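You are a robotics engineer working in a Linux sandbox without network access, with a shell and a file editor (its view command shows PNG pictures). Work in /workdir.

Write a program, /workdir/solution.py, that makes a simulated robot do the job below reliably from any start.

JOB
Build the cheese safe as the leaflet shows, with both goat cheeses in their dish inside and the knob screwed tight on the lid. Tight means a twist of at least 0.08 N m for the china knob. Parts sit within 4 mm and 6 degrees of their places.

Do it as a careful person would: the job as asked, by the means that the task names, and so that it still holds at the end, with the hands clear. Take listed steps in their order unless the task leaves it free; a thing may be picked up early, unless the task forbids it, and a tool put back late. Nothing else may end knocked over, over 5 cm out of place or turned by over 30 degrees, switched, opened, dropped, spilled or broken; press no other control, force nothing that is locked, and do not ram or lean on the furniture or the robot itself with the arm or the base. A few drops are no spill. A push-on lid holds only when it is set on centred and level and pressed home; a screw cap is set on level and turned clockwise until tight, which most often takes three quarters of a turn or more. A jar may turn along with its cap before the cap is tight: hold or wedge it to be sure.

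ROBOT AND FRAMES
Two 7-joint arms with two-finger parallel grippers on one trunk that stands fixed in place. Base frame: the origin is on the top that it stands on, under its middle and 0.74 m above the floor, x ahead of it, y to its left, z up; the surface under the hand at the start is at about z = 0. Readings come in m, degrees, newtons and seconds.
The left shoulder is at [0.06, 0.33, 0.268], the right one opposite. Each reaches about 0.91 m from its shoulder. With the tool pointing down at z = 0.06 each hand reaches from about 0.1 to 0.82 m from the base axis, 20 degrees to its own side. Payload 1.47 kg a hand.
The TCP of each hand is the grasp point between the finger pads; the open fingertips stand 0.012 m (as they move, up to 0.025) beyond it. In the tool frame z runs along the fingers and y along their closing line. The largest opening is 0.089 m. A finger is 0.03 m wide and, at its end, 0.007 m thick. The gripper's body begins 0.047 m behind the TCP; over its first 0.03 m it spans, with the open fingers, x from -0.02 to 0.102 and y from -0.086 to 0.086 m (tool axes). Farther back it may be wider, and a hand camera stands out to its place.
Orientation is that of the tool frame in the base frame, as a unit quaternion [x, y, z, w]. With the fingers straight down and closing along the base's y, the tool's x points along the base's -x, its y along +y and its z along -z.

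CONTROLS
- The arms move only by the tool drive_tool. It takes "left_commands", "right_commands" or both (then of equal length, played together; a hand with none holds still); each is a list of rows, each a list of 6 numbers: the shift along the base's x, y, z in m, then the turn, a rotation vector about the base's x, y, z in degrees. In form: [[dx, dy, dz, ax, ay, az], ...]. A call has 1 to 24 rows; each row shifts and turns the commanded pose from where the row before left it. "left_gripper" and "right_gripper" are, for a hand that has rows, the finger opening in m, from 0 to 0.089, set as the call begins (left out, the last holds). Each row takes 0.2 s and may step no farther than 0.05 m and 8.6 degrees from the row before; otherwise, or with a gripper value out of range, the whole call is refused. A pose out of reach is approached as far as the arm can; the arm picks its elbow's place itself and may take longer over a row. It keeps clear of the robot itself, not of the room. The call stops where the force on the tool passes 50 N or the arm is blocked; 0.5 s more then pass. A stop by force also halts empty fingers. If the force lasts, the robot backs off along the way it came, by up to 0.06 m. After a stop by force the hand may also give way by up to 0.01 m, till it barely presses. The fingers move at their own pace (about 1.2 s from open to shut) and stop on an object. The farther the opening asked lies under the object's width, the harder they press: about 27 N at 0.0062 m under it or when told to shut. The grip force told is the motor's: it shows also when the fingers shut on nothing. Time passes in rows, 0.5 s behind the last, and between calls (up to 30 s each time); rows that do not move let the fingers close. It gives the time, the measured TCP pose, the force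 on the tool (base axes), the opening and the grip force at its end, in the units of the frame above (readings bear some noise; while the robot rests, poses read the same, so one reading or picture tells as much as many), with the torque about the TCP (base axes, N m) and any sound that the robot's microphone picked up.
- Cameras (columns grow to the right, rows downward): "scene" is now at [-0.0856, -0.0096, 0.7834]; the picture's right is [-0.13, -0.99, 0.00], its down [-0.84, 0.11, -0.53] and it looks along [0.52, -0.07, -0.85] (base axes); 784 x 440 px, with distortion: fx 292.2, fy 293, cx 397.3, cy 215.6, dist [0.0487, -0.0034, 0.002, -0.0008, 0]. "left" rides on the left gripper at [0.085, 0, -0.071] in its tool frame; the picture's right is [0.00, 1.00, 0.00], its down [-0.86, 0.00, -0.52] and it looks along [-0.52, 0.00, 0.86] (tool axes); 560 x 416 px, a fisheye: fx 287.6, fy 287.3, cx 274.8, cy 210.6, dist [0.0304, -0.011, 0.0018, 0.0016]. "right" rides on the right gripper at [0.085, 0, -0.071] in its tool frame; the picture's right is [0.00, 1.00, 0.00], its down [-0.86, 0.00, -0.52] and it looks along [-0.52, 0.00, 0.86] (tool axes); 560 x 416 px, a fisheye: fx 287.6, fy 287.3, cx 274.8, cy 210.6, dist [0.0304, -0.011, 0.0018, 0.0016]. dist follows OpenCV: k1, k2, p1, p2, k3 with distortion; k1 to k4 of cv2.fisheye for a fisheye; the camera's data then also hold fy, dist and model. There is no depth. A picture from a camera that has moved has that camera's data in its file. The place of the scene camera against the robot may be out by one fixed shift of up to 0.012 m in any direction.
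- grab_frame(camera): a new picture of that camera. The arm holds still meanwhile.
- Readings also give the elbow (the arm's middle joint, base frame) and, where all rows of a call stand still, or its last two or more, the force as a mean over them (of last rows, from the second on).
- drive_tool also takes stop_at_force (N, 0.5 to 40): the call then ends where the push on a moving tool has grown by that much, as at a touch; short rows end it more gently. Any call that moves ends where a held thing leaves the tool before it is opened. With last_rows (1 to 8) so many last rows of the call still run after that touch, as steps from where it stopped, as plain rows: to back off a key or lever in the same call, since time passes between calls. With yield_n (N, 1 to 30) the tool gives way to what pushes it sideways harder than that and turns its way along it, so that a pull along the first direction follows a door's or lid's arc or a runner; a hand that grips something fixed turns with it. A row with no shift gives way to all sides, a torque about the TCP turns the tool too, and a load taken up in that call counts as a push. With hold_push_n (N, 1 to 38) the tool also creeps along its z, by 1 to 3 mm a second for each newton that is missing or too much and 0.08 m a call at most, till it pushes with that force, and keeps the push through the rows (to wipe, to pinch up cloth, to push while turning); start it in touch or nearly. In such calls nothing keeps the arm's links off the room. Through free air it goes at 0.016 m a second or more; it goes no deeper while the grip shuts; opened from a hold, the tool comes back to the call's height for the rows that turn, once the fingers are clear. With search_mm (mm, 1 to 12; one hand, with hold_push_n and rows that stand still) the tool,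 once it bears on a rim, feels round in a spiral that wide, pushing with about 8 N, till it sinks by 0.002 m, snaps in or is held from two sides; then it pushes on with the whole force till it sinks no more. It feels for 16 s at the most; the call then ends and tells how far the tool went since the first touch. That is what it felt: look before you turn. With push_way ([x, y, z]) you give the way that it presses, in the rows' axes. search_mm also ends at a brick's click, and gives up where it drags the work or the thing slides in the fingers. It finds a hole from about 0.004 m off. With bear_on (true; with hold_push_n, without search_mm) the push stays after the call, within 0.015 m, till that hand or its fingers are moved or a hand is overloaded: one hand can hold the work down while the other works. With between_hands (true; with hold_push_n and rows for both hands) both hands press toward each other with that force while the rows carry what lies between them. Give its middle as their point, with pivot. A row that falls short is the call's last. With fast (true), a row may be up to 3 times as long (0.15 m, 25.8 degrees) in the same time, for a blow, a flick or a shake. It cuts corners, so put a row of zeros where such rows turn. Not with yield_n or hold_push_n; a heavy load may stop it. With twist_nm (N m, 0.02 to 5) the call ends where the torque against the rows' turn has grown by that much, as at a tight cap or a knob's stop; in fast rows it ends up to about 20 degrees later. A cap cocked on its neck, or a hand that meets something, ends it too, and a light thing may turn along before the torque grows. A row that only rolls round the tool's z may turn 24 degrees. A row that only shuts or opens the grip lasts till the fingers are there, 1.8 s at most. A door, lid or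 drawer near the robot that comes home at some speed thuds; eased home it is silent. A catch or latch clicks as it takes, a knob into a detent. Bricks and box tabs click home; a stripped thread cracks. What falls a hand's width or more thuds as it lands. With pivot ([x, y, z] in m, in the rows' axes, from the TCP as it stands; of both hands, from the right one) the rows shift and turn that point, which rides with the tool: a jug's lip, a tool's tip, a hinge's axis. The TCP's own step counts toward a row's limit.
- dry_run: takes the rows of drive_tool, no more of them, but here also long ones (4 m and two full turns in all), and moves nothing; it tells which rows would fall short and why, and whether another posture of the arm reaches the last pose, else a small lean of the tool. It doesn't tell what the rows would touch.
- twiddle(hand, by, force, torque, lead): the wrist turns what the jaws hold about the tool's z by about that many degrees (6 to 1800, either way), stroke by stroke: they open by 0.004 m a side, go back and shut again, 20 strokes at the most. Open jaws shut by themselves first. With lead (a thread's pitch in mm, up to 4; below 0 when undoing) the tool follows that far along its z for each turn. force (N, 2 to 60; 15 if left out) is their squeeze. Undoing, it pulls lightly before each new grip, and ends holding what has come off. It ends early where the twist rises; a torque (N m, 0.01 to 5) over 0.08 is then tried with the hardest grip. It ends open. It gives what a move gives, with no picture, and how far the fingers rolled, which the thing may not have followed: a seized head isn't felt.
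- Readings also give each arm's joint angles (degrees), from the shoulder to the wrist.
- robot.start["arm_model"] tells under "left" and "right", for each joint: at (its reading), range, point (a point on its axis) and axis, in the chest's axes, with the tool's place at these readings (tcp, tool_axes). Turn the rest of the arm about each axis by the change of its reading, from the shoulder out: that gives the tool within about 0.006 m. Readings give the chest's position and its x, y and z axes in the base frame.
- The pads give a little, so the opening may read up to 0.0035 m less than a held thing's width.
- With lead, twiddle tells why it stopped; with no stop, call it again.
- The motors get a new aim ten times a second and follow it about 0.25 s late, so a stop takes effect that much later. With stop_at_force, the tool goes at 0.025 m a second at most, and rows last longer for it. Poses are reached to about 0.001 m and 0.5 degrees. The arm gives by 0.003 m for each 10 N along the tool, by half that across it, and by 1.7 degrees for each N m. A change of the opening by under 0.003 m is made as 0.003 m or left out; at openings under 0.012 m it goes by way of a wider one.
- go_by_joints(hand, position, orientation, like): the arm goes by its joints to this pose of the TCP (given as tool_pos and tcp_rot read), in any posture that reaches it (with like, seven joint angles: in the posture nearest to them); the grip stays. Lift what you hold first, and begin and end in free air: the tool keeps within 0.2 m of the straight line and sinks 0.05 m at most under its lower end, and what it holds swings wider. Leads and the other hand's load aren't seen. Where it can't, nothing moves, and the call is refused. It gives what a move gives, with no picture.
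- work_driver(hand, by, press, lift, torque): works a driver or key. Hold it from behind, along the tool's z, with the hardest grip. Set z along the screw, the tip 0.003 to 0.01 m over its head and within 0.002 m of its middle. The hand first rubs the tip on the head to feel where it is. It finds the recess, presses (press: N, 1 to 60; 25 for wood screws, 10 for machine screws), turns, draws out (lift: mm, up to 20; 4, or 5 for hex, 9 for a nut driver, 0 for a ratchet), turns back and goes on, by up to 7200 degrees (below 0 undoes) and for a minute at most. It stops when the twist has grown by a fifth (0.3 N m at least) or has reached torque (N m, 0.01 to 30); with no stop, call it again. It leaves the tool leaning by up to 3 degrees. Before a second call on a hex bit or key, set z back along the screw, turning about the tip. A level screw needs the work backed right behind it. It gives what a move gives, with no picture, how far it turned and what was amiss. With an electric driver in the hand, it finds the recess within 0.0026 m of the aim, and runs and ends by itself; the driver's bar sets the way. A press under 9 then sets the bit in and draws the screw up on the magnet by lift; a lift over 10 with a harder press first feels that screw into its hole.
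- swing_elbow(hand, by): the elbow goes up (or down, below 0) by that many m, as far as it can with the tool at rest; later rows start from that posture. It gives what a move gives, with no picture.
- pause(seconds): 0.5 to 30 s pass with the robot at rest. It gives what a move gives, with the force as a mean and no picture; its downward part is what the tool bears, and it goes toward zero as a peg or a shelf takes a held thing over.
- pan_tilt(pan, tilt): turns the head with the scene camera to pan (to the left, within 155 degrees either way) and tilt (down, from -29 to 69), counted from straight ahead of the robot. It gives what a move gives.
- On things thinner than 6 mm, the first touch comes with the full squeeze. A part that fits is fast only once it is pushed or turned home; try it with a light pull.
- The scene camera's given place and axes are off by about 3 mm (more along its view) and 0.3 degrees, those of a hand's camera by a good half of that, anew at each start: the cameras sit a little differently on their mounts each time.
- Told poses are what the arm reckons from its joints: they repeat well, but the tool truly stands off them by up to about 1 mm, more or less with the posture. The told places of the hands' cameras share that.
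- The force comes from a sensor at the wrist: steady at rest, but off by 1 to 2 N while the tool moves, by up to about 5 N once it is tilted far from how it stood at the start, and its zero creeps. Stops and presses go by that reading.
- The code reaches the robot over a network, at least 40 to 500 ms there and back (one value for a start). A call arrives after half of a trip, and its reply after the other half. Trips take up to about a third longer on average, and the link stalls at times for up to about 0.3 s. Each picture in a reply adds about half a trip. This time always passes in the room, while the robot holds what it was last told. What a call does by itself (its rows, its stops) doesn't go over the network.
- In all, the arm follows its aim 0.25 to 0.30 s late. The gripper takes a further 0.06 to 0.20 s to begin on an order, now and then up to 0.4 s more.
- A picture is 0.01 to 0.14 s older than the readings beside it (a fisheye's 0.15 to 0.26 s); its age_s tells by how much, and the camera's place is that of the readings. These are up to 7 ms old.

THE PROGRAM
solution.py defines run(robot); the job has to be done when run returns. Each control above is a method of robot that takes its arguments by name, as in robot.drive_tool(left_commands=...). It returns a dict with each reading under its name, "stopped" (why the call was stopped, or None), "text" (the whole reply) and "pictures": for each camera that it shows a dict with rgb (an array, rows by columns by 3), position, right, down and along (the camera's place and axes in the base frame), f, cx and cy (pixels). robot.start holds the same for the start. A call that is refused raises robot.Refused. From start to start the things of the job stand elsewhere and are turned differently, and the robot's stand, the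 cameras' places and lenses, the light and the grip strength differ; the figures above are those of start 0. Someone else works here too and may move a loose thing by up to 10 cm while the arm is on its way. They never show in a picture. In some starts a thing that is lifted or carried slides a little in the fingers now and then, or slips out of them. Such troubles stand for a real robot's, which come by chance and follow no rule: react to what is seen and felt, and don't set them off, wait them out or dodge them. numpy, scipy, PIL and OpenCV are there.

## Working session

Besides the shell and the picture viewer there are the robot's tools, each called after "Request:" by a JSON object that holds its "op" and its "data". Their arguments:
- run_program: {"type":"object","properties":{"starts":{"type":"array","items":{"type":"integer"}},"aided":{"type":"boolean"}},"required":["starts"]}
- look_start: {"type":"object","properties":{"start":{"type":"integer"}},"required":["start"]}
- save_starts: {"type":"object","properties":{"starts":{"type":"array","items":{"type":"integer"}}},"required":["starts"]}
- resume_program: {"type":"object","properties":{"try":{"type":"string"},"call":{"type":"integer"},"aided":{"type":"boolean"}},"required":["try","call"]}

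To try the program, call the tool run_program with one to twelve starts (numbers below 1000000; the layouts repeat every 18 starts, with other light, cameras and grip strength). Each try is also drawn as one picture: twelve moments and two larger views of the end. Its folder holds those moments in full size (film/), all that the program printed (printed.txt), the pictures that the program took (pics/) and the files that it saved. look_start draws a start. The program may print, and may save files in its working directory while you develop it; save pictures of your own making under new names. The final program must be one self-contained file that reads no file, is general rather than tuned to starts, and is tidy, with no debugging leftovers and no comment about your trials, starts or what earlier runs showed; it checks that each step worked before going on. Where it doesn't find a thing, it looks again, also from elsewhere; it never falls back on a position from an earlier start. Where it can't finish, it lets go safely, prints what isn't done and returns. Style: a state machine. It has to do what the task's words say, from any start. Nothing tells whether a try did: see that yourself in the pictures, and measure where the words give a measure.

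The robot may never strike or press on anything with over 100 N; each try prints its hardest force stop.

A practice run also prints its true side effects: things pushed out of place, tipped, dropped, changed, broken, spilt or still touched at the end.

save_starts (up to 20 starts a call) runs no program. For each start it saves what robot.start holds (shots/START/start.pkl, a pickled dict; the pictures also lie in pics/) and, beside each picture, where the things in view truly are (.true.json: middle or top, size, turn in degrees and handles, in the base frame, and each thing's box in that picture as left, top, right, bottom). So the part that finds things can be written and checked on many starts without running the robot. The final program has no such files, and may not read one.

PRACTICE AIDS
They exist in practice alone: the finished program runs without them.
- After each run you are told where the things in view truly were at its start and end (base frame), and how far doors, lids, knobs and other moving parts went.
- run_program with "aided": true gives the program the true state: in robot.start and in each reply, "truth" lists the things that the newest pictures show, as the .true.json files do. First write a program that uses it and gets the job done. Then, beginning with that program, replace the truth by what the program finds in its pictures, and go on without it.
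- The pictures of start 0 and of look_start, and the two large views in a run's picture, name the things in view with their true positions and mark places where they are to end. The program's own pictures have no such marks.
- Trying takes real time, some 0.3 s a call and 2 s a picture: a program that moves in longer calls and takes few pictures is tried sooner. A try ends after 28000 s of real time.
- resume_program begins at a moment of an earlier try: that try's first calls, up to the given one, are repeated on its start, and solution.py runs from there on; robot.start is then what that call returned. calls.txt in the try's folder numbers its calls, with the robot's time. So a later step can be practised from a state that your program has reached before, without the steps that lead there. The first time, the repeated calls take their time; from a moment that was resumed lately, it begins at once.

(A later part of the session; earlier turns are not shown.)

```bash
cd /workdir && cat dev/src/c_vision.py dev/src/d_world.py
```

```text
# ---------------------------------------------------------------- seeing

class Picture:
    """A hand camera's fisheye picture, with the tool's pose and the camera's mount on it."""

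    def __init__(self, data, tool, mount, opening):
        self.rgb = np.asarray(data["rgb"], np.float32)
        self.logarithm = np.log(cv2.GaussianBlur(self.rgb, (0, 0), 0.7) + 25)
        self.focal, self.middle = np.array([data["f"], data["fy"]]), np.array([data["cx"], data["cy"]])
        self.lens = [*data["dist"][::-1], 1]
        self.data, self.tool, self.mount, self.opening = data, tool, mount, opening
        self.set_pose(tool @ mount)
        rows, columns = np.indices(self.rgb.shape[:2])
        inside = np.hypot(columns - self.middle[0], rows - self.middle[1]) < 1.04 * self.focal[0]
        inside &= rows - self.middle[1] < np.where(abs(columns - self.middle[0]) < 14, 0.645, 0.57) * self.focal[1]
        self.clear = np.zeros(rows.shape, np.uint8)
        self.clear[6:-6, 6:-6] = inside[6:-6, 6:-6]
        self.field, self.pads = self.clear.copy(), placed(tool, finger_boxes(opening)[::3], -0.3 * MM)
        for finger in placed(tool, finger_boxes(opening), 1.5 * MM):
            shadow = cv2.convexHull(self.project(corners([finger])).astype(np.int32))
            cv2.fillConvexPoly(self.clear, shadow, 0)

    def set_pose(self, pose):
        self.pose, self.eye = pose, pose[:3, 3]

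    def from_pose(self, pose):
        other = copy.copy(self)
        other.set_pose(pose)
        return other

    def remounted(self, mount):
        return Picture(self.data, self.tool, mount, self.opening)

    def in_hand(self):
        """The picture for a look at what the fingers hold: that lies before them, not behind."""
        other = copy.copy(self)
        other.clear = self.field
        return other

    def project(self, points):
        local = (points - self.eye) @ self.pose[:3, :3]
        radius = np.hypot(local[..., 0], local[..., 1]) + 1e-12
        angle = np.minimum(np.arctan2(radius, local[..., 2]), 1.5)
        bent = angle * np.polyval(self.lens, angle * angle)
        return local[..., :2] * (bent / radius)[..., None] * self.focal + self.middle

    def shows(self, pixels):
        return sample(self.clear, pixels, cv2.INTER_NEAREST) > 0

    def edges(self, shape, pose, blinds):
        """The shape's visible edge points and directions, in its own frame."""
        points, tangents = shape.outline(pose, self)
        if not len(points):
            return points, tangents
        world = apply(pose, points)
        seen = self.shows(self.project(world)[None])[0] & ~hidden(self.eye, world, blinds)
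        return points[seen], tangents[seen]

    def across(self, pose, points, tangents):
        """Where edge points fall in the picture, and the direction across the edge there."""
        pixels = self.project(apply(pose, points))
        along = unit(self.project(apply(pose, points + tangents * MM)) - pixels)
        return pixels, along[:, ::-1] * (1, -1)


def sample(image, pixels, interpolation=cv2.INTER_LINEAR):
    return cv2.remap(image, pixels.astype(np.float32), None, interpolation)


def trace(picture, shape, pose, blinds, reach):
    """Seeks each edge point within some pixels across its edge: points, pixels, normals, weights."""
    points, tangents = picture.edges(shape, pose, blinds)
    if not len(points):
        return points, np.zeros((0, 2)), np.zeros((0, 2)), np.zeros(0)
    pixels, normals = picture.across(pose, points, tangents)
    steps = np.arange(-reach - 1, reach + 1.1, 0.5)
    lines = pixels[:, None] + steps[:, None] * normals[:, None]
    along = (normals[:, ::-1] * (1, -1))[:, None]
    profile = sum(sample(picture.rgb, lines + k * along, cv2.INTER_CUBIC) for k in (-1, 0, 1)) / 3
    slope = np.linalg.norm(profile[:, 2:] - profile[:, :-2], axis=2)
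    before, middle, after, steps = slope[:, :-2], slope[:, 1:-1], slope[:, 2:], steps[2:-2]
    merit = ((middle >= before) & (middle >= after)) * np.sqrt(middle) * np.exp(-0.5 * (steps / reach) ** 2)
    best = np.arange(len(points)), merit.argmax(1)
    bend = before[best] - 2 * middle[best] + after[best] - 1e-6
    offsets = steps[best[1]] + 0.25 * np.clip((before[best] - after[best]) / bend, -1, 1)
    weights = (merit[best] > 0) * np.clip(middle[best] / 20, 0, 1) ** 2
    return points, pixels + offsets[:, None] * normals, normals, weights


def agreement(shape, pose, pictures, blinds=(), ways=None):
    """The share of the shape's visible edge that the pictures show at this pose; None if it is hidden.

    Half of it is for the edges that lie across one way (the worst of those given, else of the thing's
    axes), so that the ends of a thing count as much as its long sides.
    """
    scores, shares = [], []
    for picture in pictures:
        points, pixels, normals, weights = trace(picture, shape, pose, blinds, 3)
        points = apply(pose, points)
        meant = picture.project(points)
        scores += list(weights * np.exp(-(((meant - pixels) * normals).sum(1) / 0.8) ** 2))
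        shares.append([(unit(picture.project(points + way * MM) - meant) * normals).sum(1) ** 2 + 1e-9
                       for way in ways or pose[:3, :3].T])
    if len(scores) < 25:
        return None
    return (np.mean(scores) + min(np.average(scores, weights=share) for share in np.hstack(shares))) / 2


def fit(shape, pose, pictures, doubt, blinds=(), about=None, reaches=(5, 3, 2, 1.5), mount_doubt=()):
    """Moves a pose till the shape's edges lie on those in the pictures.

    The doubts (mm and degrees, in the thing's axes or those of about) say how far off the pose may be.
    With mount_doubt (in the tool's axes) the camera's mount is fitted too, and is given with the pose.
    """
    about = pose if about is None else about
    doubt, own = np.r_[doubt, mount_doubt] + 1e-4, inverse(about) @ pose
    change = np.zeros(len(doubt))

    def state(change):
        views = [p.from_pose(p.tool @ nudge(change[6:]) @ p.mount) if mount_doubt else p for p in pictures]
        return about @ nudge(change[:6]) @ own, views

    def misses(change, traces):
        now, views = state(change)
        return np.concatenate([((view.project(apply(now, points)) - pixels) * normals).sum(1)
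                               for view, (points, pixels, normals, _) in zip(views, traces)])

    for reach in reaches:
        now, views = state(change)
        traces = [trace(view, shape, now, blinds, reach) for view in views]
        strength = np.concatenate([found[3] for found in traces])
        miss = misses(change, traces)
        slopes = np.stack([misses(change + step, traces) - miss for step in 0.01 * np.eye(len(doubt))], 1) / 0.01
        step = np.zeros(len(doubt))
        for power in (0.5, 1, 1):
            weights = strength / (1 + ((miss + slopes @ step) / (0.25 * reach)) ** 2) ** power
            normal = slopes.T @ (slopes * weights[:, None]) + np.diag(doubt ** -2)
            step = -np.linalg.solve(normal, slopes.T @ (weights * miss) + change / doubt ** 2)
        change += step
    pose = state(change)[0]
    return (pose, nudge(change[6:]) @ pictures[0].mount) if mount_doubt else pose


def fit_edge_on(shape, pose, picture):
    """Moves a held panel in its own plane till its corners and joints lie on marks in the picture."""
    image, end = cv2.blur(picture.logarithm, (5, 1)), shape.hull[:, 0].max() / MM
    before, after = np.roll(image, 2, 0) - image, np.roll(image, -2, 0) - image
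    steps = np.linalg.norm(cv2.Sobel(image, -1, 0, 1), axis=2)
    lines = 2 * (np.minimum(abs(before), abs(after)) * (before * after > 0)).sum(2)
    steps, lines = (marks / (maximum_filter1d(marks, 5, 0) + 0.25) for marks in (steps, lines))
    green = image @ np.float32([-1, 2, -1])
    green = cv2.blur(np.clip((green - np.median(green) - 0.06) / 0.12, 0, 1), (1, 5))
    over, under = np.roll(green, 5, 0), np.roll(green, -5, 0)
    inner = 0.5 + 0.5 * np.minimum(over, under)
    maps = {"near end": steps * np.maximum(under - over, 0), "far end": steps * np.maximum(over - under, 0),
            "corner": 0.6 * maximum_filter1d(steps * inner, 5, 0), "joint": lines * inner}

    spots = [(side * along, 0, height) for along in (end, end - 13) for side in (-1, 1) for height in (0, 95)]
    spots, joints = apply(pose, np.array(spots) * MM), np.arange(8) >= 4
    seen = ~hidden(picture.eye, spots, placed(pose, shape.boxes, -0.05 * MM))
    rows = picture.project(spots[seen])[:, 1]
    x, z, pitch = np.meshgrid(np.arange(-6, 6.1, 0.25), np.arange(-8, 26, 0.5), np.arange(-12, 12.1, 0.25))
    cos, sin = np.cos(np.radians(pitch)), np.sin(np.radians(pitch))
    merit = -0.15 * np.sqrt(np.abs(x) / 2 + np.abs(z) / 5 + np.abs(pitch) / 2)
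    for (a, b, c), row, joint in zip(apply(inverse(picture.tool), spots[seen]), rows, joints[seen]):
        name = "joint" if joint else "near end" if row == rows.min() else "far end" if row == rows.max() else "corner"
        local = np.stack([a * cos + c * sin + x * MM, np.full(x.shape, b), c * cos - a * sin + z * MM], -1)
        pixels = picture.project(apply(picture.tool, local)).reshape(len(x), -1, 2)
        merit += sample(maps[name] * picture.clear, pixels).reshape(x.shape)
    best = np.unravel_index(merit.argmax(), merit.shape)
    return picture.tool @ nudge((x[best], 0, z[best], 0, pitch[best], 0)) @ inverse(picture.tool) @ pose


def fit_held(shape, pose, picture, roll):
    """Finds a held thing that may have slid or turned in the fingers; roll is the doubt about its turn."""
    pictures, fits = [picture.in_hand()], [(0.2, pose)]
    for slide in (0, -3, 3, 6, 9, 12, 15, 18, 21, 24, 27):
        guess = shift(z=-slide * MM) @ pose
        for doubt, reaches in (((0.1, 0.5, 1.5, 0, 0, 0), (5, 3)), ((1, 0.5, 1, 0.3, 1, roll), (5, 3, 2, 1.5))):
            guess = fit(shape, guess, pictures, doubt, picture.pads, picture.tool, reaches)
        score = agreement(shape, guess, pictures, picture.pads, [UP]) or 0
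        fits.append((score - 0.02 * min(apart(pose, guess)[0] / MM, 3), guess))
    return max(fits, key=lambda entry: entry[0])[1]


def notches(pose, pictures, blinds):
    """For each side of a standing post, how unlike the plain middle of its top the spot of a groove looks."""
    spots = np.array([(x, y, 115) for x in (6.5, 8) for y in (-2, 0, 2)] + [(0, 0, 115)]) * MM
    points = np.array([apply(pose @ turn(z=angle), spots) for angle in (0, 90, 180, 270)])
    contrasts = [np.zeros(4)]
    for picture in pictures:
        pixels = picture.project(points)
        if picture.shows(pixels).all() and not hidden(picture.eye, points.reshape(-1, 3), blinds).any():
            colours = sample(picture.logarithm, pixels)
            contrasts.append(np.tanh(2 * np.linalg.norm(colours[:, :-1] - colours[:, -1:], axis=2)).mean(1))
    return np.sum(contrasts, 0) / max(len(contrasts) - 1, 1)


class Overview:
    """The edges of several pictures, laid over each other on level planes."""

    CELL, DIRECTIONS = 2 * MM, 12
    XS, YS = np.arange(-0.04, 0.70, CELL), np.arange(-0.66, 0.62, CELL)

    def __init__(self, pictures):
        self.pictures, self.planes = pictures, {}

    def plane(self, height):
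        """One map of edge strength for each direction across an edge."""
        level = round(height / 0.004)
        if level not in self.planes:
            grid = np.stack(np.broadcast_arrays(self.XS[:, None], self.YS, level * 0.004), -1)
            angles = np.linspace(0, np.pi, self.DIRECTIONS, endpoint=False)
            total, views = np.zeros((self.DIRECTIONS, *grid.shape[:2]), np.float32), 0.1
            for picture in self.pictures:
                pixels = picture.project(grid)
                flat = sample(picture.logarithm, pixels)
                dx, dy = cv2.Sobel(flat, -1, 0, 1, scale=0.25), cv2.Sobel(flat, -1, 1, 0, scale=0.25)
                xx, xy, yy = (np.einsum("ijk,ijk->ij", a, b) for a, b in ((dx, dx), (dx, dy), (dy, dy)))
                weight = np.float32(picture.shows(pixels) * unit(picture.eye - grid)[..., 2] ** 4)
                weight *= weight > 0.15
                strength = (xx + yy) / (xx + yy + 0.12 ** 2)
                for k, angle in enumerate(np.float32(2 * angles)):
                    match = ((xx - yy) * np.cos(angle) + 2 * xy * np.sin(angle)) / (xx + yy + 1e-9)
                    total[k] += weight * cv2.dilate(strength * np.maximum(match, 0) ** 3, np.ones((3, 3)))
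                views = views + weight
            self.planes[level] = total / views
        return self.planes[level]

    def guesses(self, shape, rest, period, count):
        """The likeliest poses of a thing that rests like this, turned about the vertical."""
        above = self.pictures[0].from_pose(shift(z=0.5) @ DOWN)
        points, tangents = shape.outline(rest, above)
        points, tangents = apply(rest, points), tangents @ rest[:3, :3].T
        top = np.flatnonzero(points[:, 2] > points[:, 2].max() - 4 * MM)
        top = top[np.linspace(0, len(top) - 1, min(len(top), 48)).astype(int)]
        points, tangents = points[top], tangents[top]
        size = np.hypot(points[:, 0], points[:, 1]).max() / self.CELL
        border, maps = int(size) + 2, self.plane(points[:, 2].mean())
        rows, columns = maps.shape[1:]
        maps = np.pad(maps, ((0, 0), (border, border), (border, border)))
        best, best_yaw = np.zeros((rows, columns), np.float32), np.zeros((rows, columns))
        for yaw in np.linspace(0, period, int(np.radians(period) * size / 2) + 1, endpoint=False):
            cells = np.round(apply(turn(z=yaw), points)[:, :2] / self.CELL).astype(int) + border
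            angles = np.arctan2(tangents[:, 1], tangents[:, 0]) + np.radians(yaw + 90)
            score = np.zeros((rows, columns), np.float32)
            for (i, j), k in zip(cells, np.round(angles / np.pi * self.DIRECTIONS).astype(int)):
                score += maps[k % self.DIRECTIONS, i:i + rows, j:j + columns]
            np.copyto(best_yaw, yaw, where=score > best)
            np.maximum(best, score, out=best)
        poses = []
        for _ in range(count):
            i, j = np.unravel_index(best.argmax(), best.shape)
            poses.append(shift(self.XS[i], self.YS[j]) @ turn(z=best_yaw[i, j]) @ rest)
            cv2.circle(best, (int(j), int(i)), 8, 0, -1)
        return poses


# ---------------------------------------------------------------- the parts and their places

@dataclass(eq=False)
class Kind:
    """A kind of thing, and how it is held and put in. Measures are in mm and degrees."""
    name: str
    shape: object
    count: int
    period: int             # it looks the same after this turn about its axis; 0 if it is round
    rests: tuple            # how it may stand or lie, the usual way first
    flip: object = None     # a turn upside down that leaves it looking the same
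    ways: int = 180         # the turn from one way of gripping it to the next
    pinch: float = 0        # where the pads bear, above its foot
    reach: float = 0        # how far the fingertips go beyond that
    width: float = 0        # its width between the pads
    closing: float = 0      # the opening to ask for to hold it
    depth: float = 0        # how far it sinks into its place
    play: float = 0         # how far it can shift in its place
    slack: float = 4        # how far off its place it may look, sitting there
    aslant: float = 180     # how far it, and the hand on it, may lean when it is taken to be put in
    holder: list = ()       # what holds it on its board

    def turns(self, pose):
        return [pose @ turn(z=angle) for angle in range(0, 360, self.period or 30)]

    def flips(self, pose):
        return [pose] if self.flip is None else [pose, pose @ self.flip]

    def likeness(self, pose, other):
        """Of the poses that cannot be told from this one, the one that is turned most like the other."""
        poses = [turned for flipped in self.flips(pose) for turned in self.turns(flipped)]
        if not self.period:
            poses = [flipped @ turn(z=heading(inverse(flipped) @ other)) for flipped in self.flips(pose)]
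        return min(poses, key=lambda candidate: apart(candidate, other)[1])


BOARD = Kind("board", board_shape(), 2, 180, (STANDING,))
BASE = Kind("base", base_shape(), 1, 180, (STANDING,))
DISH = Kind("dish", dish_shape(), 1, 180, (STANDING,),
            pinch=11, reach=4, width=56, closing=50, depth=5, play=3)
CHEESE = Kind("cheese", cheese_shape(), 2, 0, (STANDING, turn(y=25), turn(y=90)), shift(z=34 * MM) @ OVERTURNED,
              ways=30, pinch=17, reach=7, width=44, closing=41.8, depth=7, play=6)
POST = Kind("post", post_shape(), 4, 360, (STANDING, turn(x=90), turn(x=-90)),
            shift(z=115 * MM) @ turn(z=90) @ OVERTURNED,
            ways=90, pinch=88, reach=12, width=20, closing=12, depth=20, play=1, slack=7, aslant=15, holder=SOCKET)
LONG_PANEL, SHORT_PANEL = (
    Kind(name, panel_shape(length), 2, 180, (STANDING, LYING), shift(z=95 * MM) @ OVERTURNED,
         pinch=83, reach=14, width=6, closing=0, depth=95, play=1, slack=5, aslant=15, holder=CLIP)
    for name, length in (("long panel", 138), ("short panel", 98)))
LID = Kind("lid", lid_shape(), 1, 180, (STANDING,),
           ways=30, pinch=23, reach=5, width=6, closing=0, depth=8, play=2, holder=RAILS)
KNOB = Kind("knob", knob_shape(), 1, 0, (STANDING, OVERTURNED, turn(y=75), turn(y=105)),
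            ways=30, pinch=22, reach=8, width=30, closing=24, depth=4.7, play=3, aslant=0)

KINDS = (BOARD, BASE, LID, DISH, LONG_PANEL, SHORT_PANEL, POST, CHEESE, KNOB)
ON_TABLE, PANELS = (BOARD, BASE), (LONG_PANEL, SHORT_PANEL)
THREAD = 7.3 * MM           # the knob's place is where it sits on the stud; screwing takes it this far down


@dataclass
class Place:
    kind: Kind
    pose: np.ndarray        # in the base's frame
    supports: tuple = ()    # the places of the parts that hold it; none where the base does


# In the leaflet's order.
PLACES = ([Place(DISH, nudge((0, 0, 21, 0, 0, 0)))]
          + [Place(CHEESE, nudge((x, 0, 30, 0, 0, 0)), (0,)) for x in (-28, 28)]
          + [Place(POST, nudge((x, y, 6, 0, 0, 90 * k))) for k, (x, y) in enumerate(MORTISES)]
          + [Place(LONG_PANEL, nudge((0, y, 26, 0, 0, 0)), posts) for y, posts in ((-55, (3, 4)), (55, (5, 6)))]
          + [Place(SHORT_PANEL, nudge((x, 0, 26, 0, 0, 90)), posts) for x, posts in ((-75, (3, 6)), (75, (4, 5)))]
          + [Place(LID, nudge((0, 0, 114, 0, 0, 0)), (3, 4, 5, 6)), Place(KNOB, shift(z=130 * MM + THREAD), (11,))])

SHOULDERS = {"left": np.array([0.06, 0.33]), "right": np.array([0.06, -0.33])}
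TABLE = [box((300, 0, -50), (2000, 2000, 100))]
TRUNK = drum(100, 0, 400) + [column for x, y in SHOULDERS.values()
                             for column in placed(shift(x, y), drum(126, 0, 15) + drum(96, 0, 400))]


@dataclass(eq=False)
class Thing:
    kind: Kind
    pose: np.ndarray
    place: int = None       # its index in PLACES, once it sits there
    holders: tuple = ()     # the boxes of the empty holders on a board

    def boxes(self, margin=0.0):
        return placed(self.pose, [*self.kind.shape.boxes, *self.holders], margin)

    def middle(self):
        own = self.kind.shape.hull
        return apply(self.pose, (own.min(0) + own.max(0)) / 2)

    def heights(self):
        return apply(self.pose, self.kind.shape.hull)[:, 2]


class World:
    """What is known of the things on the table."""

    def __init__(self):
        self.things, self.leaflet, self.far_side = [], [], []

    def without(self, thing):
        other = copy.copy(self)
        other.things = [known for known in self.things if known is not thing]
        return other

    def forget(self, thing):
        self.things = self.without(thing).things

    def all(self, kind):
        return [thing for thing in self.things if thing.kind is kind]

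    def missing(self):
        return [kind for kind in KINDS if len(self.all(kind)) < kind.count]

    def at(self, place):
        return next((thing for thing in self.things if thing.place == place), None)

    def open_places(self, *kinds):
        return [k for k, place in enumerate(PLACES) if not self.at(k) and place.kind in (kinds or KINDS)]

    def supports(self, place):
        """The things that hold a part in this place."""
        things = [self.at(other) for other in PLACES[place].supports]
        return things if things and all(things) else self.all(BASE)

    def pose_of(self, place, height=0):
        """Where a place is, going by the things that hold a part there; posts count so many mm over its foot."""
        things, pose = self.supports(place), PLACES[place].pose
        if things[0].kind is BASE:
            return things[0].pose @ pose
        if len(things) == 1:
            return things[0].pose @ inverse(PLACES[things[0].place].pose) @ pose
        seen, meant = self.posts_at(place, height)
        angle = np.angle(np.vdot(meant - meant.mean(), seen))
        origin = seen.mean() - meant.mean() * np.exp(1j * angle)
        return shift(origin.real, origin.imag) @ turn(z=np.degrees(angle)) @ pose

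    def posts_at(self, place, height):
        """Where the posts round a place are and where the leaflet has them, as complex numbers; they may lean."""
        posts = self.supports(place)
        level = (PLACES[place].pose[2, 3] + height * MM - PLACES[posts[0].place].pose[2, 3]) * UP
        return (np.array([complex(*apply(post.pose, level)[:2]) for post in posts]),
                np.array([complex(*PLACES[post.place].pose[:2, 3]) for post in posts]))

    def assign(self, thing):
        """Notes in which place a thing sits, if in any."""
        kind, thing.place = thing.kind, None
        for place in self.open_places(kind):
            goal = self.pose_of(place, 0.7 * kind.depth)
            pose = kind.likeness(thing.pose, goal)
            if near(shift(z=np.clip(goal[2, 3] - pose[2, 3], 0, THREAD * (kind is KNOB))) @ pose, goal, kind.slack, 6):
                thing.pose, thing.place = pose, place

    def levels(self, kind):
        """The heights at which a thing may rest, the usual two first."""
        if kind in ON_TABLE:
            return [0]
        tops = [thing.heights().max() for thing in self.all(BASE)]
        tops += [thing.pose[2, 3] + 16 * MM for thing in self.all(LID) if kind is KNOB]
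        tops += [self.at(3).heights().max()] if self.at(3) and kind in (LID, *PANELS) else []
        return [22 * MM] * (kind is LID) + [10 * MM, 0] + tops

    def boxes(self, *without):
        return [own for thing in self.things if thing not in without for own in thing.boxes()]

    def obstacles(self, load=None):
        """What a hand with this load keeps off; it goes behind the boards only for a thing that has fallen there."""
        fallen_there = load is not None and load.place is None and gap(load.boxes(), self.far_side) < 0
        return self.boxes(load) + self.leaflet + ([] if fallen_there else self.far_side)

    def is_plausible(self, thing):
        """Whether a newly seen thing sits in a place, or rests on something and cuts into nothing."""
        if thing.kind in ON_TABLE:
            return gap(thing.boxes(), self.boxes()) > -4 * MM
        if gap(thing.boxes(), self.leaflet) < -15 * MM:
            return False
        trial = copy.copy(thing)
        if self.all(BASE):
            self.assign(trial)
        contact = gap(thing.boxes(), self.boxes() + TABLE)
        flush = [other for other in self.things if other.kind in PANELS and gap(thing.boxes(), other.boxes()) < -2 * MM]
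        return trial.place is not None or (-5 * MM < contact < (15 if thing.kind is LID else 4) * MM and not flush)

    def blinds(self, thing):
        """What may hide this thing's edges; a standing post has its foot in a holder or a mortise."""
        boxes = [own for other in self.things if other is not thing and other.kind not in (BOARD, BASE, DISH)
                 for own in other.boxes(0.5 * MM)]
        if thing.kind is POST and abs(thing.pose[2, 2]) > 0.98:
            boxes += placed(shift(*thing.middle() - 48 * MM * UP), [box((0, 0, 0), (36, 36, 26))])
        return boxes

    def move(self, thing, pose):
        """Notes a thing's new pose; the base takes along all that sits in it."""
        if thing.kind is BASE:
            for other in self.things:
                if other.place is not None:
                    other.pose = pose @ inverse(thing.pose) @ other.pose
        thing.pose = pose

    def note_holder(self, thing):
        """A part that is taken off a board, standing, leaves its holder there."""
        footing = shift(*thing.middle()[:2]) @ turn(z=heading(thing.pose))
        for board in self.all(BOARD):
            if abs(thing.pose[2, 2]) > 0.999 and gap(placed(footing, thing.kind.holder), board.boxes()[:1]) < MM:
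                board.holders += tuple(placed(inverse(board.pose) @ footing, thing.kind.holder))

    def fence(self):
        """Notes the table's far side, with other things on it, and the leaflet behind the lid's board."""
        if self.leaflet or BOARD in self.missing() or LID in self.missing():
            return
        board = min(self.all(BOARD), key=lambda thing: apart(thing.pose, self.all(LID)[0].pose)[0])
        edge = BOARD.likeness(board.pose, STANDING) @ shift(0.165)
        self.far_side = placed(edge, [box((150, 0, 35), (300, 1200, 70))])
        self.leaflet = placed(edge @ turn(y=15), [box((100, -70, 150), (200, 500, 300))])
```

```bash
cd /workdir && cat dev/src/e_search.py dev/src/f_arm.py dev/src/g_plan.py
```

```text
# ---------------------------------------------------------------- finding things

PLAINLY_SEEN = 0.43         # the agreement at which a thing is found without a wider search
SEEN = 0.33                 # the least at which it counts as found
STILL_THERE = 0.22          # the same for a thing that is known to be there
GONE = 0.16                 # under this a thing is plainly not there


def measure(world, thing, pictures, doubt=(4, 4, 1.5), lean=None, reaches=(5, 3, 2, 1.5)):
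    """Fits a thing to the pictures; lean is the doubt about its lean. Gives its pose and agreement."""
    kind, blinds = thing.kind, world.blinds(thing)
    if kind is POST and thing.place is not None:
        return measure_lean(world, thing, pictures)
    if lean is None:
        lean = 3 * (askew(thing.pose) > 1)
    spin = 3 if kind.period or abs(thing.pose[2, 2]) < 0.999 else 0
    doubt = (*doubt[:2], max(doubt[2], lean / 2), lean, lean, spin)
    pose = fit(kind.shape, thing.pose, pictures, doubt, blinds, frame(thing.middle()), reaches)
    if kind is POST and tilt(pose) < 10:
        sides = notches(pose, pictures, blinds)
        pairs = sides + np.roll(sides, -1) + (0.3, 0, 0, 0)
        pose = pose @ turn(z=90 * pairs.argmax())
    return pose, agreement(kind.shape, pose, pictures, blinds)


def measure_lean(world, post, pictures):
    """The same for a post that stands in its mortise, where it can only wobble."""
    upright, blinds, fits = world.pose_of(post.place), world.blinds(post), []
    for start in (frame(upright[:3, 3], post.pose[:3, :3]), upright):
        pose = fit(POST.shape, start, pictures, (0.5, 0.5, 0.3, 1.5, 1.5, 1.5), blinds, reaches=(8, 5, 3, 2, 1.5))
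        score = agreement(POST.shape, pose, pictures, blinds)
        if score is None:
            return post.pose, None
        fits.append((pose, score * near(pose, upright, 3, 6.5)))
    return max(fits, key=lambda entry: entry[1])


def attitudes(thing):
    """Other ways in which a thing at this spot may stand, lie or lean, each with the doubt about its lean."""
    kind = thing.kind
    if kind.period:
        return [] if kind in ON_TABLE else [(thing.pose, 12)]
    found = []
    for rest in kind.rests:
        upright = abs(rest[2, 2]) > 0.999
        for bearing in range(0, 360, 360 if upright else 60):
            pose = turn(z=bearing) @ rest
            found.append((frame(thing.middle() - Thing(kind, pose).middle()) @ pose, 0 if upright else 12))
    return found


def settle(world, thing, pictures):
    """Gives a thing the attitude that best explains the pictures, and tells its agreement."""
    kind, best = thing.kind, (0, 0, thing.pose)
    for pose, lean in [(thing.pose, 0)] + attitudes(thing):
        trial = Thing(kind, pose)
        for _ in range(2 if lean else 1):
            trial.pose, score = measure(world, trial, pictures, lean=lean)
        if score and world.is_plausible(trial):
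            best = max(best, (score - 0.1 * (lean > 0), score, trial.pose), key=lambda entry: entry[0])
    thing.pose = best[2]
    if not kind.period and 1 < tilt(thing.pose) < 179:
        bearing = np.degrees(np.arctan2(thing.pose[1, 2], thing.pose[0, 2]))
        thing.pose = frame(thing.pose[:3, 3]) @ turn(z=bearing) @ turn(y=tilt(thing.pose))
    over = min((thing.heights().min() - level for level in world.levels(kind)), key=abs)
    if askew(thing.pose) < 0.1 and abs(over) < 4 * MM:
        thing.pose = shift(z=-over) @ thing.pose
        thing.pose = measure(world, thing, pictures, (2, 2, 0))[0]
    return best[1]


def candidates(world, kind, overview, rests, levels):
    """Poses in which the pictures may show a thing of this kind that rests like this."""
    solid, poses = world.boxes() + TABLE + world.leaflet, []
    for rest, level in product(rests, levels):
        rest = shift(z=level - Thing(kind, rest).heights().min()) @ rest
        poses += overview.guesses(kind.shape, rest, kind.period, 3 * kind.count + 6)
    return [pose for pose in poses if -12 * MM < gap(Thing(kind, pose).boxes(), solid) < 15 * MM]


def seek(world, kind, pictures, poses, least=SEEN):
    """Adds to the world the missing things of a kind that the pictures show near these poses."""
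    fits, shortlist = [measure(world, Thing(kind, pose), pictures) for pose in poses], []
    for pose, _ in sorted(fits, key=lambda entry: -(entry[1] or 0)):
        if all(apart(pose, other.pose)[0] > 4 * MM for other in shortlist):
            shortlist.append(Thing(kind, pose))
    scores = [(settle(world, thing, pictures), thing) for thing in shortlist[:2 * kind.count + 3]]
    for score, thing in sorted(scores, key=lambda entry: -entry[0]):
        if score >= least and kind in world.missing() and world.is_plausible(thing):
            world.things.append(thing)


def find_base(pictures):
    """The base's pose, or None if the pictures do not show it."""
    bare = World()
    seek(bare, BASE, pictures, candidates(bare, BASE, Overview(pictures), BASE.rests, (0,)))
    return bare.things[0].pose if bare.things else None


def take_stock(world, pictures):
    """Checks the known things against the pictures, and seeks those that have gone or are unknown."""
    for thing in [thing for kind in KINDS for thing in world.all(kind) if thing.place is None or kind is POST]:
        pose, score = measure(world, thing, pictures, (4, 4, 0))
        if score is None or score >= STILL_THERE:
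            world.move(thing, thing.pose if score is None else pose)
        elif thing.kind is BASE and (pose := find_base(pictures)) is not None:
            world.move(thing, BASE.likeness(pose, thing.pose))
        elif thing.place is None and thing.kind is not BASE:
            world.forget(thing)
    overview = Overview(pictures)
    for kind in world.missing():
        poses = candidates(world, kind, overview, kind.rests[:1], world.levels(kind)[:2])
        seek(world, kind, pictures, poses, SEEN if kind in ON_TABLE else PLAINLY_SEEN)
        world.fence()
    for kind in [kind for kind in world.missing() if kind not in ON_TABLE and world.all(BASE)]:
        poses = candidates(world, kind, overview, kind.rests if kind.period else kind.rests[:1], world.levels(kind))
        seek(world, kind, pictures, poses + [world.pose_of(place) for place in world.open_places(kind)])


def mount_by_fingers(pictures):
    """Where a camera truly sits on its hand, going by where it shows the wide open fingers."""
    mount, fingers = pictures[0].mount, fingers_shape()
    views = [picture.in_hand().from_pose(mount) for picture in pictures]
    fits = [fit(fingers, nudge((*start, 0, 0, 0)), views, (2, 2, 2, 0, 0, 0))
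            for start in product((-2, 2), (-1, 1), (-2, 2))]
    scores = [agreement(fingers, pose, views) or 0 for pose in fits]
    return inverse(fits[np.argmax(scores)]) @ mount if max(scores) > 0.5 else mount


def mount_by_base(base, pictures):
    """How a camera is truly turned on its hand, going by views of the base from several sides."""
    pose, mount = fit(BASE.shape, base, pictures, (5, 5, 0, 0, 0, 2), reaches=(8, 5, 3, 2, 1.5, 1.5),
                      mount_doubt=(0.3,) * 6)
    score = agreement(BASE.shape, pose, [picture.remounted(mount) for picture in pictures]) or 0
    return mount if score >= SEEN and near(mount, pictures[0].mount, 4, 1.2) else pictures[0].mount


# ---------------------------------------------------------------- an arm

def camera_pose(data):
    axes = np.array([data["right"], data["down"], data["along"]]).T
    return frame(data["position"], Rotation.from_matrix(axes).as_matrix())


class Arm:
    """One arm: where it is told to be (aim), where it is (pose), and what it feels and sees."""

    STILL = np.zeros(6)

    def __init__(self, robot, side):
        self.robot, self.side, self.shoulder = robot, side, SHOULDERS[side]
        self.outward = np.sign(self.shoulder[1])
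        self.call(robot.pause, seconds=0.5)
        self.aim, self.parked, self.calibrated, self.beyond = self.pose, False, False, []
        data = robot.grab_frame(camera=side)["pictures"][side]
        self.told_mount = self.mount = inverse(self.pose) @ camera_pose(data)

    def call(self, control, **arguments):
        try:
            reply = control(**arguments)
        except self.robot.Refused as refusal:
            raise Trouble(f"a move was refused ({refusal})") from refusal
        rotation = Rotation.from_quat(reply[f"{self.side}_tcp_rot"]).as_matrix()
        self.pose = frame(reply[f"{self.side}_tool_pos"], rotation)
        self.lift = reply[f"{self.side}_force"][2]
        self.width, self.squeeze = reply[f"{self.side}_grip_width"], reply[f"{self.side}_grasp_force"]
        return reply

    def look(self):
        data = self.robot.grab_frame(camera=self.side)["pictures"][self.side]
        self.pose = camera_pose(data) @ inverse(self.told_mount)
        return Picture(data, self.pose, self.mount, self.width)

    def drive(self, rows, opening=None, guard=None):
        """Plays rows. With a guard (N) it may end at a touch, and tells whether it did."""
        options = {} if guard is None else {"stop_at_force": guard}
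        if opening is not None:
            options[f"{self.side}_gripper"] = float(opening * MM)
        self.parked = False
        for first in range(0, len(rows), 24):
            batch = np.array(rows[first:first + 24])
            reply = self.call(self.robot.drive_tool, **{f"{self.side}_commands": batch.tolist()}, **options)
            if reply["stopped"]:
                self.aim = self.pose
                if "left the tool" in reply["stopped"]:
                    raise Slipped(reply["stopped"])
                if guard is None:
                    raise Trouble(reply["stopped"])
                return True
            for row in batch:
                self.aim = moved(self.aim, row)
            if not near(self.pose, self.aim, *((2, 1.5) if "out of reach" in reply["text"] else (12, 6))):
                self.beyond.append(self.aim)
                self.aim = self.pose
                raise OutOfReach(f"the {self.side} hand did not get where it was sent")
        return False

    def follow(self, poses, step=30, rest=3, **options):
        """Goes through the poses in steps of so many mm, and comes to rest."""
        rows = []
        for start, end in zip([self.aim, *poses], poses):
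            distance, angle = apart(start, end)
            count = int(np.ceil(max(distance / (step * MM), angle / 8.4) - 1e-3))
            rows += [difference(start, end) / max(count, 1)] * count
        return self.drive(rows + [self.STILL] * rest, **options)

    def steer(self, pose, **options):
        """Goes to a pose in free air and makes up for what it misses it by; tells whether it touched something."""
        for _ in range(3):
            if self.follow([pose], **options):
                return True
            self.aim = moved(self.aim, 0.7 * difference(self.aim, self.pose))
            if near(self.pose, pose, 1, 0.5):
                break
        return False

    def grip(self, opening):
        for _ in range(2):
            with suppress(Slipped):
                return self.drive([self.STILL] * 2, opening)

    def feel(self, distance, limit):
        """Goes down so many mm, one at a time, till the tool is borne up by that force."""
        for _ in range(round(distance)):
            if self.lift > limit:
                break
            self.drive([np.array([0, 0, -MM, 0, 0, 0]), self.STILL])

    def reaches(self, poses):
        rows = [difference(start, end).tolist() for start, end in zip([self.aim, *poses], poses)]
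        try:
            return "fall short" not in self.robot.dry_run(**{f"{self.side}_commands": rows})["text"]
        except self.robot.Refused:
            return False

    def unwind(self, pose):
        """Goes by its joints to a pose in free air, into its plain posture."""
        self.call(self.robot.go_by_joints, hand=self.side, position=pose[:3, 3].tolist(),
                  orientation=Rotation.from_matrix(pose[:3, :3]).as_quat().tolist(),
                  like=[float(-self.outward * self.polar(pose)[1]), 0, 0, 100, 0, 80, 0])
        self.aim = pose

    def prepare(self, pose):
        """Makes sure that it can go on to a pose nearby, if need be in another posture."""
        if not self.reaches([pose]):
            self.unwind(self.aim)
            if not self.reaches([pose]):
                self.beyond.append(pose)
                raise OutOfReach(f"the {self.side} hand cannot reach its goal")

    def twiddle(self, **arguments):
        reply = self.call(self.robot.twiddle, hand=self.side, **arguments)
        self.aim = self.pose
        return reply

    def polar(self, pose):
        """A tool pose as radius and bearing from the shoulder, height, yaw from that bearing, and lean."""
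        x, y = pose[:2, 3] - self.shoulder
        bearing = np.degrees(np.arctan2(y, x))
        lean = unit(np.cross(pose[:3, 2], UP)) * (180 - tilt(pose))
        yaw = heading(turn(*-lean) @ pose @ DOWN)
        return np.r_[np.hypot(x, y), bearing, pose[2, 3], (yaw - bearing) % 360, apply(turn(z=-yaw), lean)[:2]]

    def unpolar(self, radius, bearing, height, yaw=180, *lean):
        return shift(*self.shoulder, height) @ turn(z=bearing) @ shift(radius) @ turn(z=yaw) @ turn(*lean) @ DOWN


# ---------------------------------------------------------------- planning

CLEARANCE = 30 * MM
HOLDERS = [box((300, 0, 0), (2000, 2000, 50))]      # holders and clips stand about this high


@dataclass
class Job:
    """What a hand is to do with one thing."""
    thing: Thing
    pose: np.ndarray        # the thing's pose; of those that look the same, the one that goes with the grip
    way: list               # the tool's poses from where it comes to the thing till it shuts on it
    grip: np.ndarray        # the tool's pose in the thing's frame once it holds it
    opening: float          # how many mm the fingers are open on the way to it and from it
    penalty: float          # how much poorer this hold is than the best
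    deed: Enum = None       # the state that does the work, if the thing is not to be gripped
    arm: Arm = None
    goal: np.ndarray = None
    place: int = None       # None where the thing is only set down
    depth: float = 0        # how many mm it sinks in at the goal
    rounds: int = 0         # how often it has failed to go in
    origin: np.ndarray = None       # where the thing was taken from, as long as it may be put back there

    def tools(self):
        """The way, following the thing as it was last seen."""
        return [self.thing.pose @ inverse(self.pose) @ tool for tool in self.way]

    def boxes(self):
        """The hand with its load, in the tool's frame."""
        return hand_boxes(self.opening * MM) + placed(inverse(self.grip), self.thing.kind.shape.boxes)


def backed_off(tool, rise):
    """A tool's pose, raised by a way that is square to the fingers' closing line."""
    way = UP - tool[2, 1] * tool[:3, 1]
    return shift(*way * rise / max(way[2], 0.2)) @ tool


def cleared(pose, boxes, obstacles):
    """The pose, raised till the boxes that ride on it are well clear of the obstacles."""
    while (lack := CLEARANCE - gap(placed(pose, boxes), obstacles)) > 0 and pose[2, 3] < 0.45:
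        pose = shift(z=np.clip(lack, 5 * MM, CLEARANCE)) @ pose
    return pose


def route(arm, start, end, boxes, obstacles):
    """Poses that lead up from the start, out from the trunk and round the shoulder, to over the end."""
    keys = [arm.polar(pose) for pose in (start, start, end, end)]
    for key, pose in ((keys[1], start), (keys[2], end)):
        key[:2] = arm.polar(shift(max(pose[0, 3], 0.29), pose[1, 3]) @ DOWN)[:2]
    line = [keys[0]]
    for first, second in zip(keys, keys[1:]):
        radius, bearing, _, yaw, *lean = second - first
        length = np.hypot(radius, np.radians(bearing) * max(first[0], second[0]))
        count = np.ceil(max(length / 0.04, (abs(bearing + yaw) + np.linalg.norm(lean)) / 13) - 1e-3)
        line += list(np.linspace(first, second, int(count) + 1)[1:])
    line = np.array(line)
    heights = [cleared(arm.unpolar(*point), boxes, obstacles + HOLDERS)[2, 3] for point in line]
    heights = maximum_filter1d(heights, 3)
    line[:, 2] = np.minimum(np.maximum.accumulate(heights), np.maximum.accumulate(heights[::-1])[::-1])
    return [arm.unpolar(*point) for point in line]


def thinned(path):
    return [path[k] for k in np.unique(np.linspace(0, len(path) - 1, 10).round().astype(int))]


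def grips(thing, exact=False):
    """The ways of gripping a thing as it is; with exact, only those that serve for putting it in."""
    kind = thing.kind
    holds = ((0, 0, kind.reach, 18), (1, 7, 4, 18), (1, -7, 4, 18), (2, 0, kind.reach, 9), (3, 0, 0, 18),
             (3, 7, 0, 18), (3, -7, 0, 18), (4, 0, 1, 8))
    for yaw, pitch, (penalty, aside, reach, spare) in product(range(0, 360, kind.ways), range(-150, 151, 15), holds):
        grip = (shift(z=kind.pinch * MM) @ turn(z=yaw) @ DOWN @ turn(y=pitch)
                @ shift(aside * MM, 0, reach * MM - fingertip(kind.width * MM)))
        for pose in kind.flips(thing.pose):
            if not exact or (max(abs(pitch), abs(aside), tilt(pose) - 5) <= kind.aslant):
                yield Job(thing, pose, [pose @ grip], grip, kind.width + spare, penalty)


def strain(arm, tool):
    """How awkward a tool pose is for an arm; infinite if it is plainly out of reach."""
    lean = 180 - tilt(tool)
    wrist = np.linalg.norm(tool[:2, 3] - 0.27 * tool[:2, 2] - arm.shoulder)
    yaw = abs(arm.polar(tool)[3] - 180)
    if lean > 62 or yaw > 165 or not 0.2 < wrist < 0.73 or any(near(tool, pose, 15, 10) for pose in arm.beyond):
        return np.inf
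    other = np.linalg.norm(tool[:2, 3] - 0.15 * tool[:2, 2] - arm.shoulder * (1, -1))
    cramp = 50 * max(0.24 - wrist, 0) + 30 * max(wrist - 0.6, 0) + 60 * max(0.23 - other, 0)
    return lean / 12 + (yaw / 130) ** 2 + 2 * wrist + cramp


def has_room(world, job, tools, pose):
    """Whether the hand, open or shut, is free in these poses, with the job's thing in that one."""
    kind, opening = job.thing.kind, job.opening * MM
    others = world.obstacles(job.thing) + TABLE + TRUNK
    fingers = finger_boxes(opening) + finger_boxes(kind.width * MM)
    return all(gap(placed(tool, fingers), others) > 1.4 * MM
               and gap(placed(tool, body_boxes(opening)), others + placed(pose, kind.shape.boxes)) > 6 * MM
               for tool in tools)


def can_take(world, job):
    return has_room(world, job, job.way + [backed_off(job.way[0], rise) for rise in (0.03, 0.07)], job.pose)


def can_put(world, job):
    """Whether there is room at the goal; a thing that is only set down needs some for itself."""
    room = gap(placed(job.goal, job.thing.kind.shape.boxes), world.obstacles(job.thing) + TRUNK)
    return (job.place is not None or room > 12 * MM) and has_room(world, job, [job.goal @ job.grip], job.goal)


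def jobs(world, arms, holds, goals=None):
    """The holds that an arm can take, and bring to one of the goals if there are any; the easiest first."""
    order = counter()
    queue = [(hold.penalty + max(strain(arm, tool) for tool in hold.way), next(order), replace(hold, arm=arm))
             for arm, hold in product(arms, holds)]
    heapify(queue)
    while queue and queue[0][0] < np.inf:
        cost, _, job = heappop(queue)
        if not (can_take if job.goal is None else can_put)(world, job):
            continue
        if goals is None or job.goal is not None:
            yield job
            continue
        for place, goal in goals:
            onward = replace(job, goal=goal, place=place, depth=0 if place is None else job.thing.kind.depth)
            heappush(queue, (cost + strain(job.arm, goal @ job.grip), next(order), onward))


def landmark(pose):
    """A key that is the same for poses that are all but the same."""
    return tuple(np.round(np.r_[pose[:3, 3] / (2 * MM), pose[:3, :3].ravel() * 20]).astype(int))


def free_spots(world, thing, arms):
    """For each arm the roomiest spots on the table near the thing, where it can be gripped anew."""
    others, spots = world.without(thing).obstacles() + TRUNK, []
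    for x, y in product(np.arange(0.14, 0.5, 0.03), np.arange(-0.55, 0.43, 0.03)):
        room = gap([box((x / MM, y / MM, 20), (30, 30, 40))], others)
        if room > 20 * MM and np.linalg.norm(thing.middle()[:2] - (x, y)) > 0.01:
            spots.append((0.05 * apart(shift(x, y), thing.pose)[0] - min(room, 0.07), x, y))
    chosen = set()
    for arm in arms:
        near = [(x, y) for _, x, y in sorted(spots) if 0.27 < np.linalg.norm((x, y) - arm.shoulder) < 0.65]
        chosen.update(near[:1] + [spot for spot in near if np.linalg.norm(np.subtract(spot, near[0])) > 0.1][:1])
    return sorted(chosen)
```

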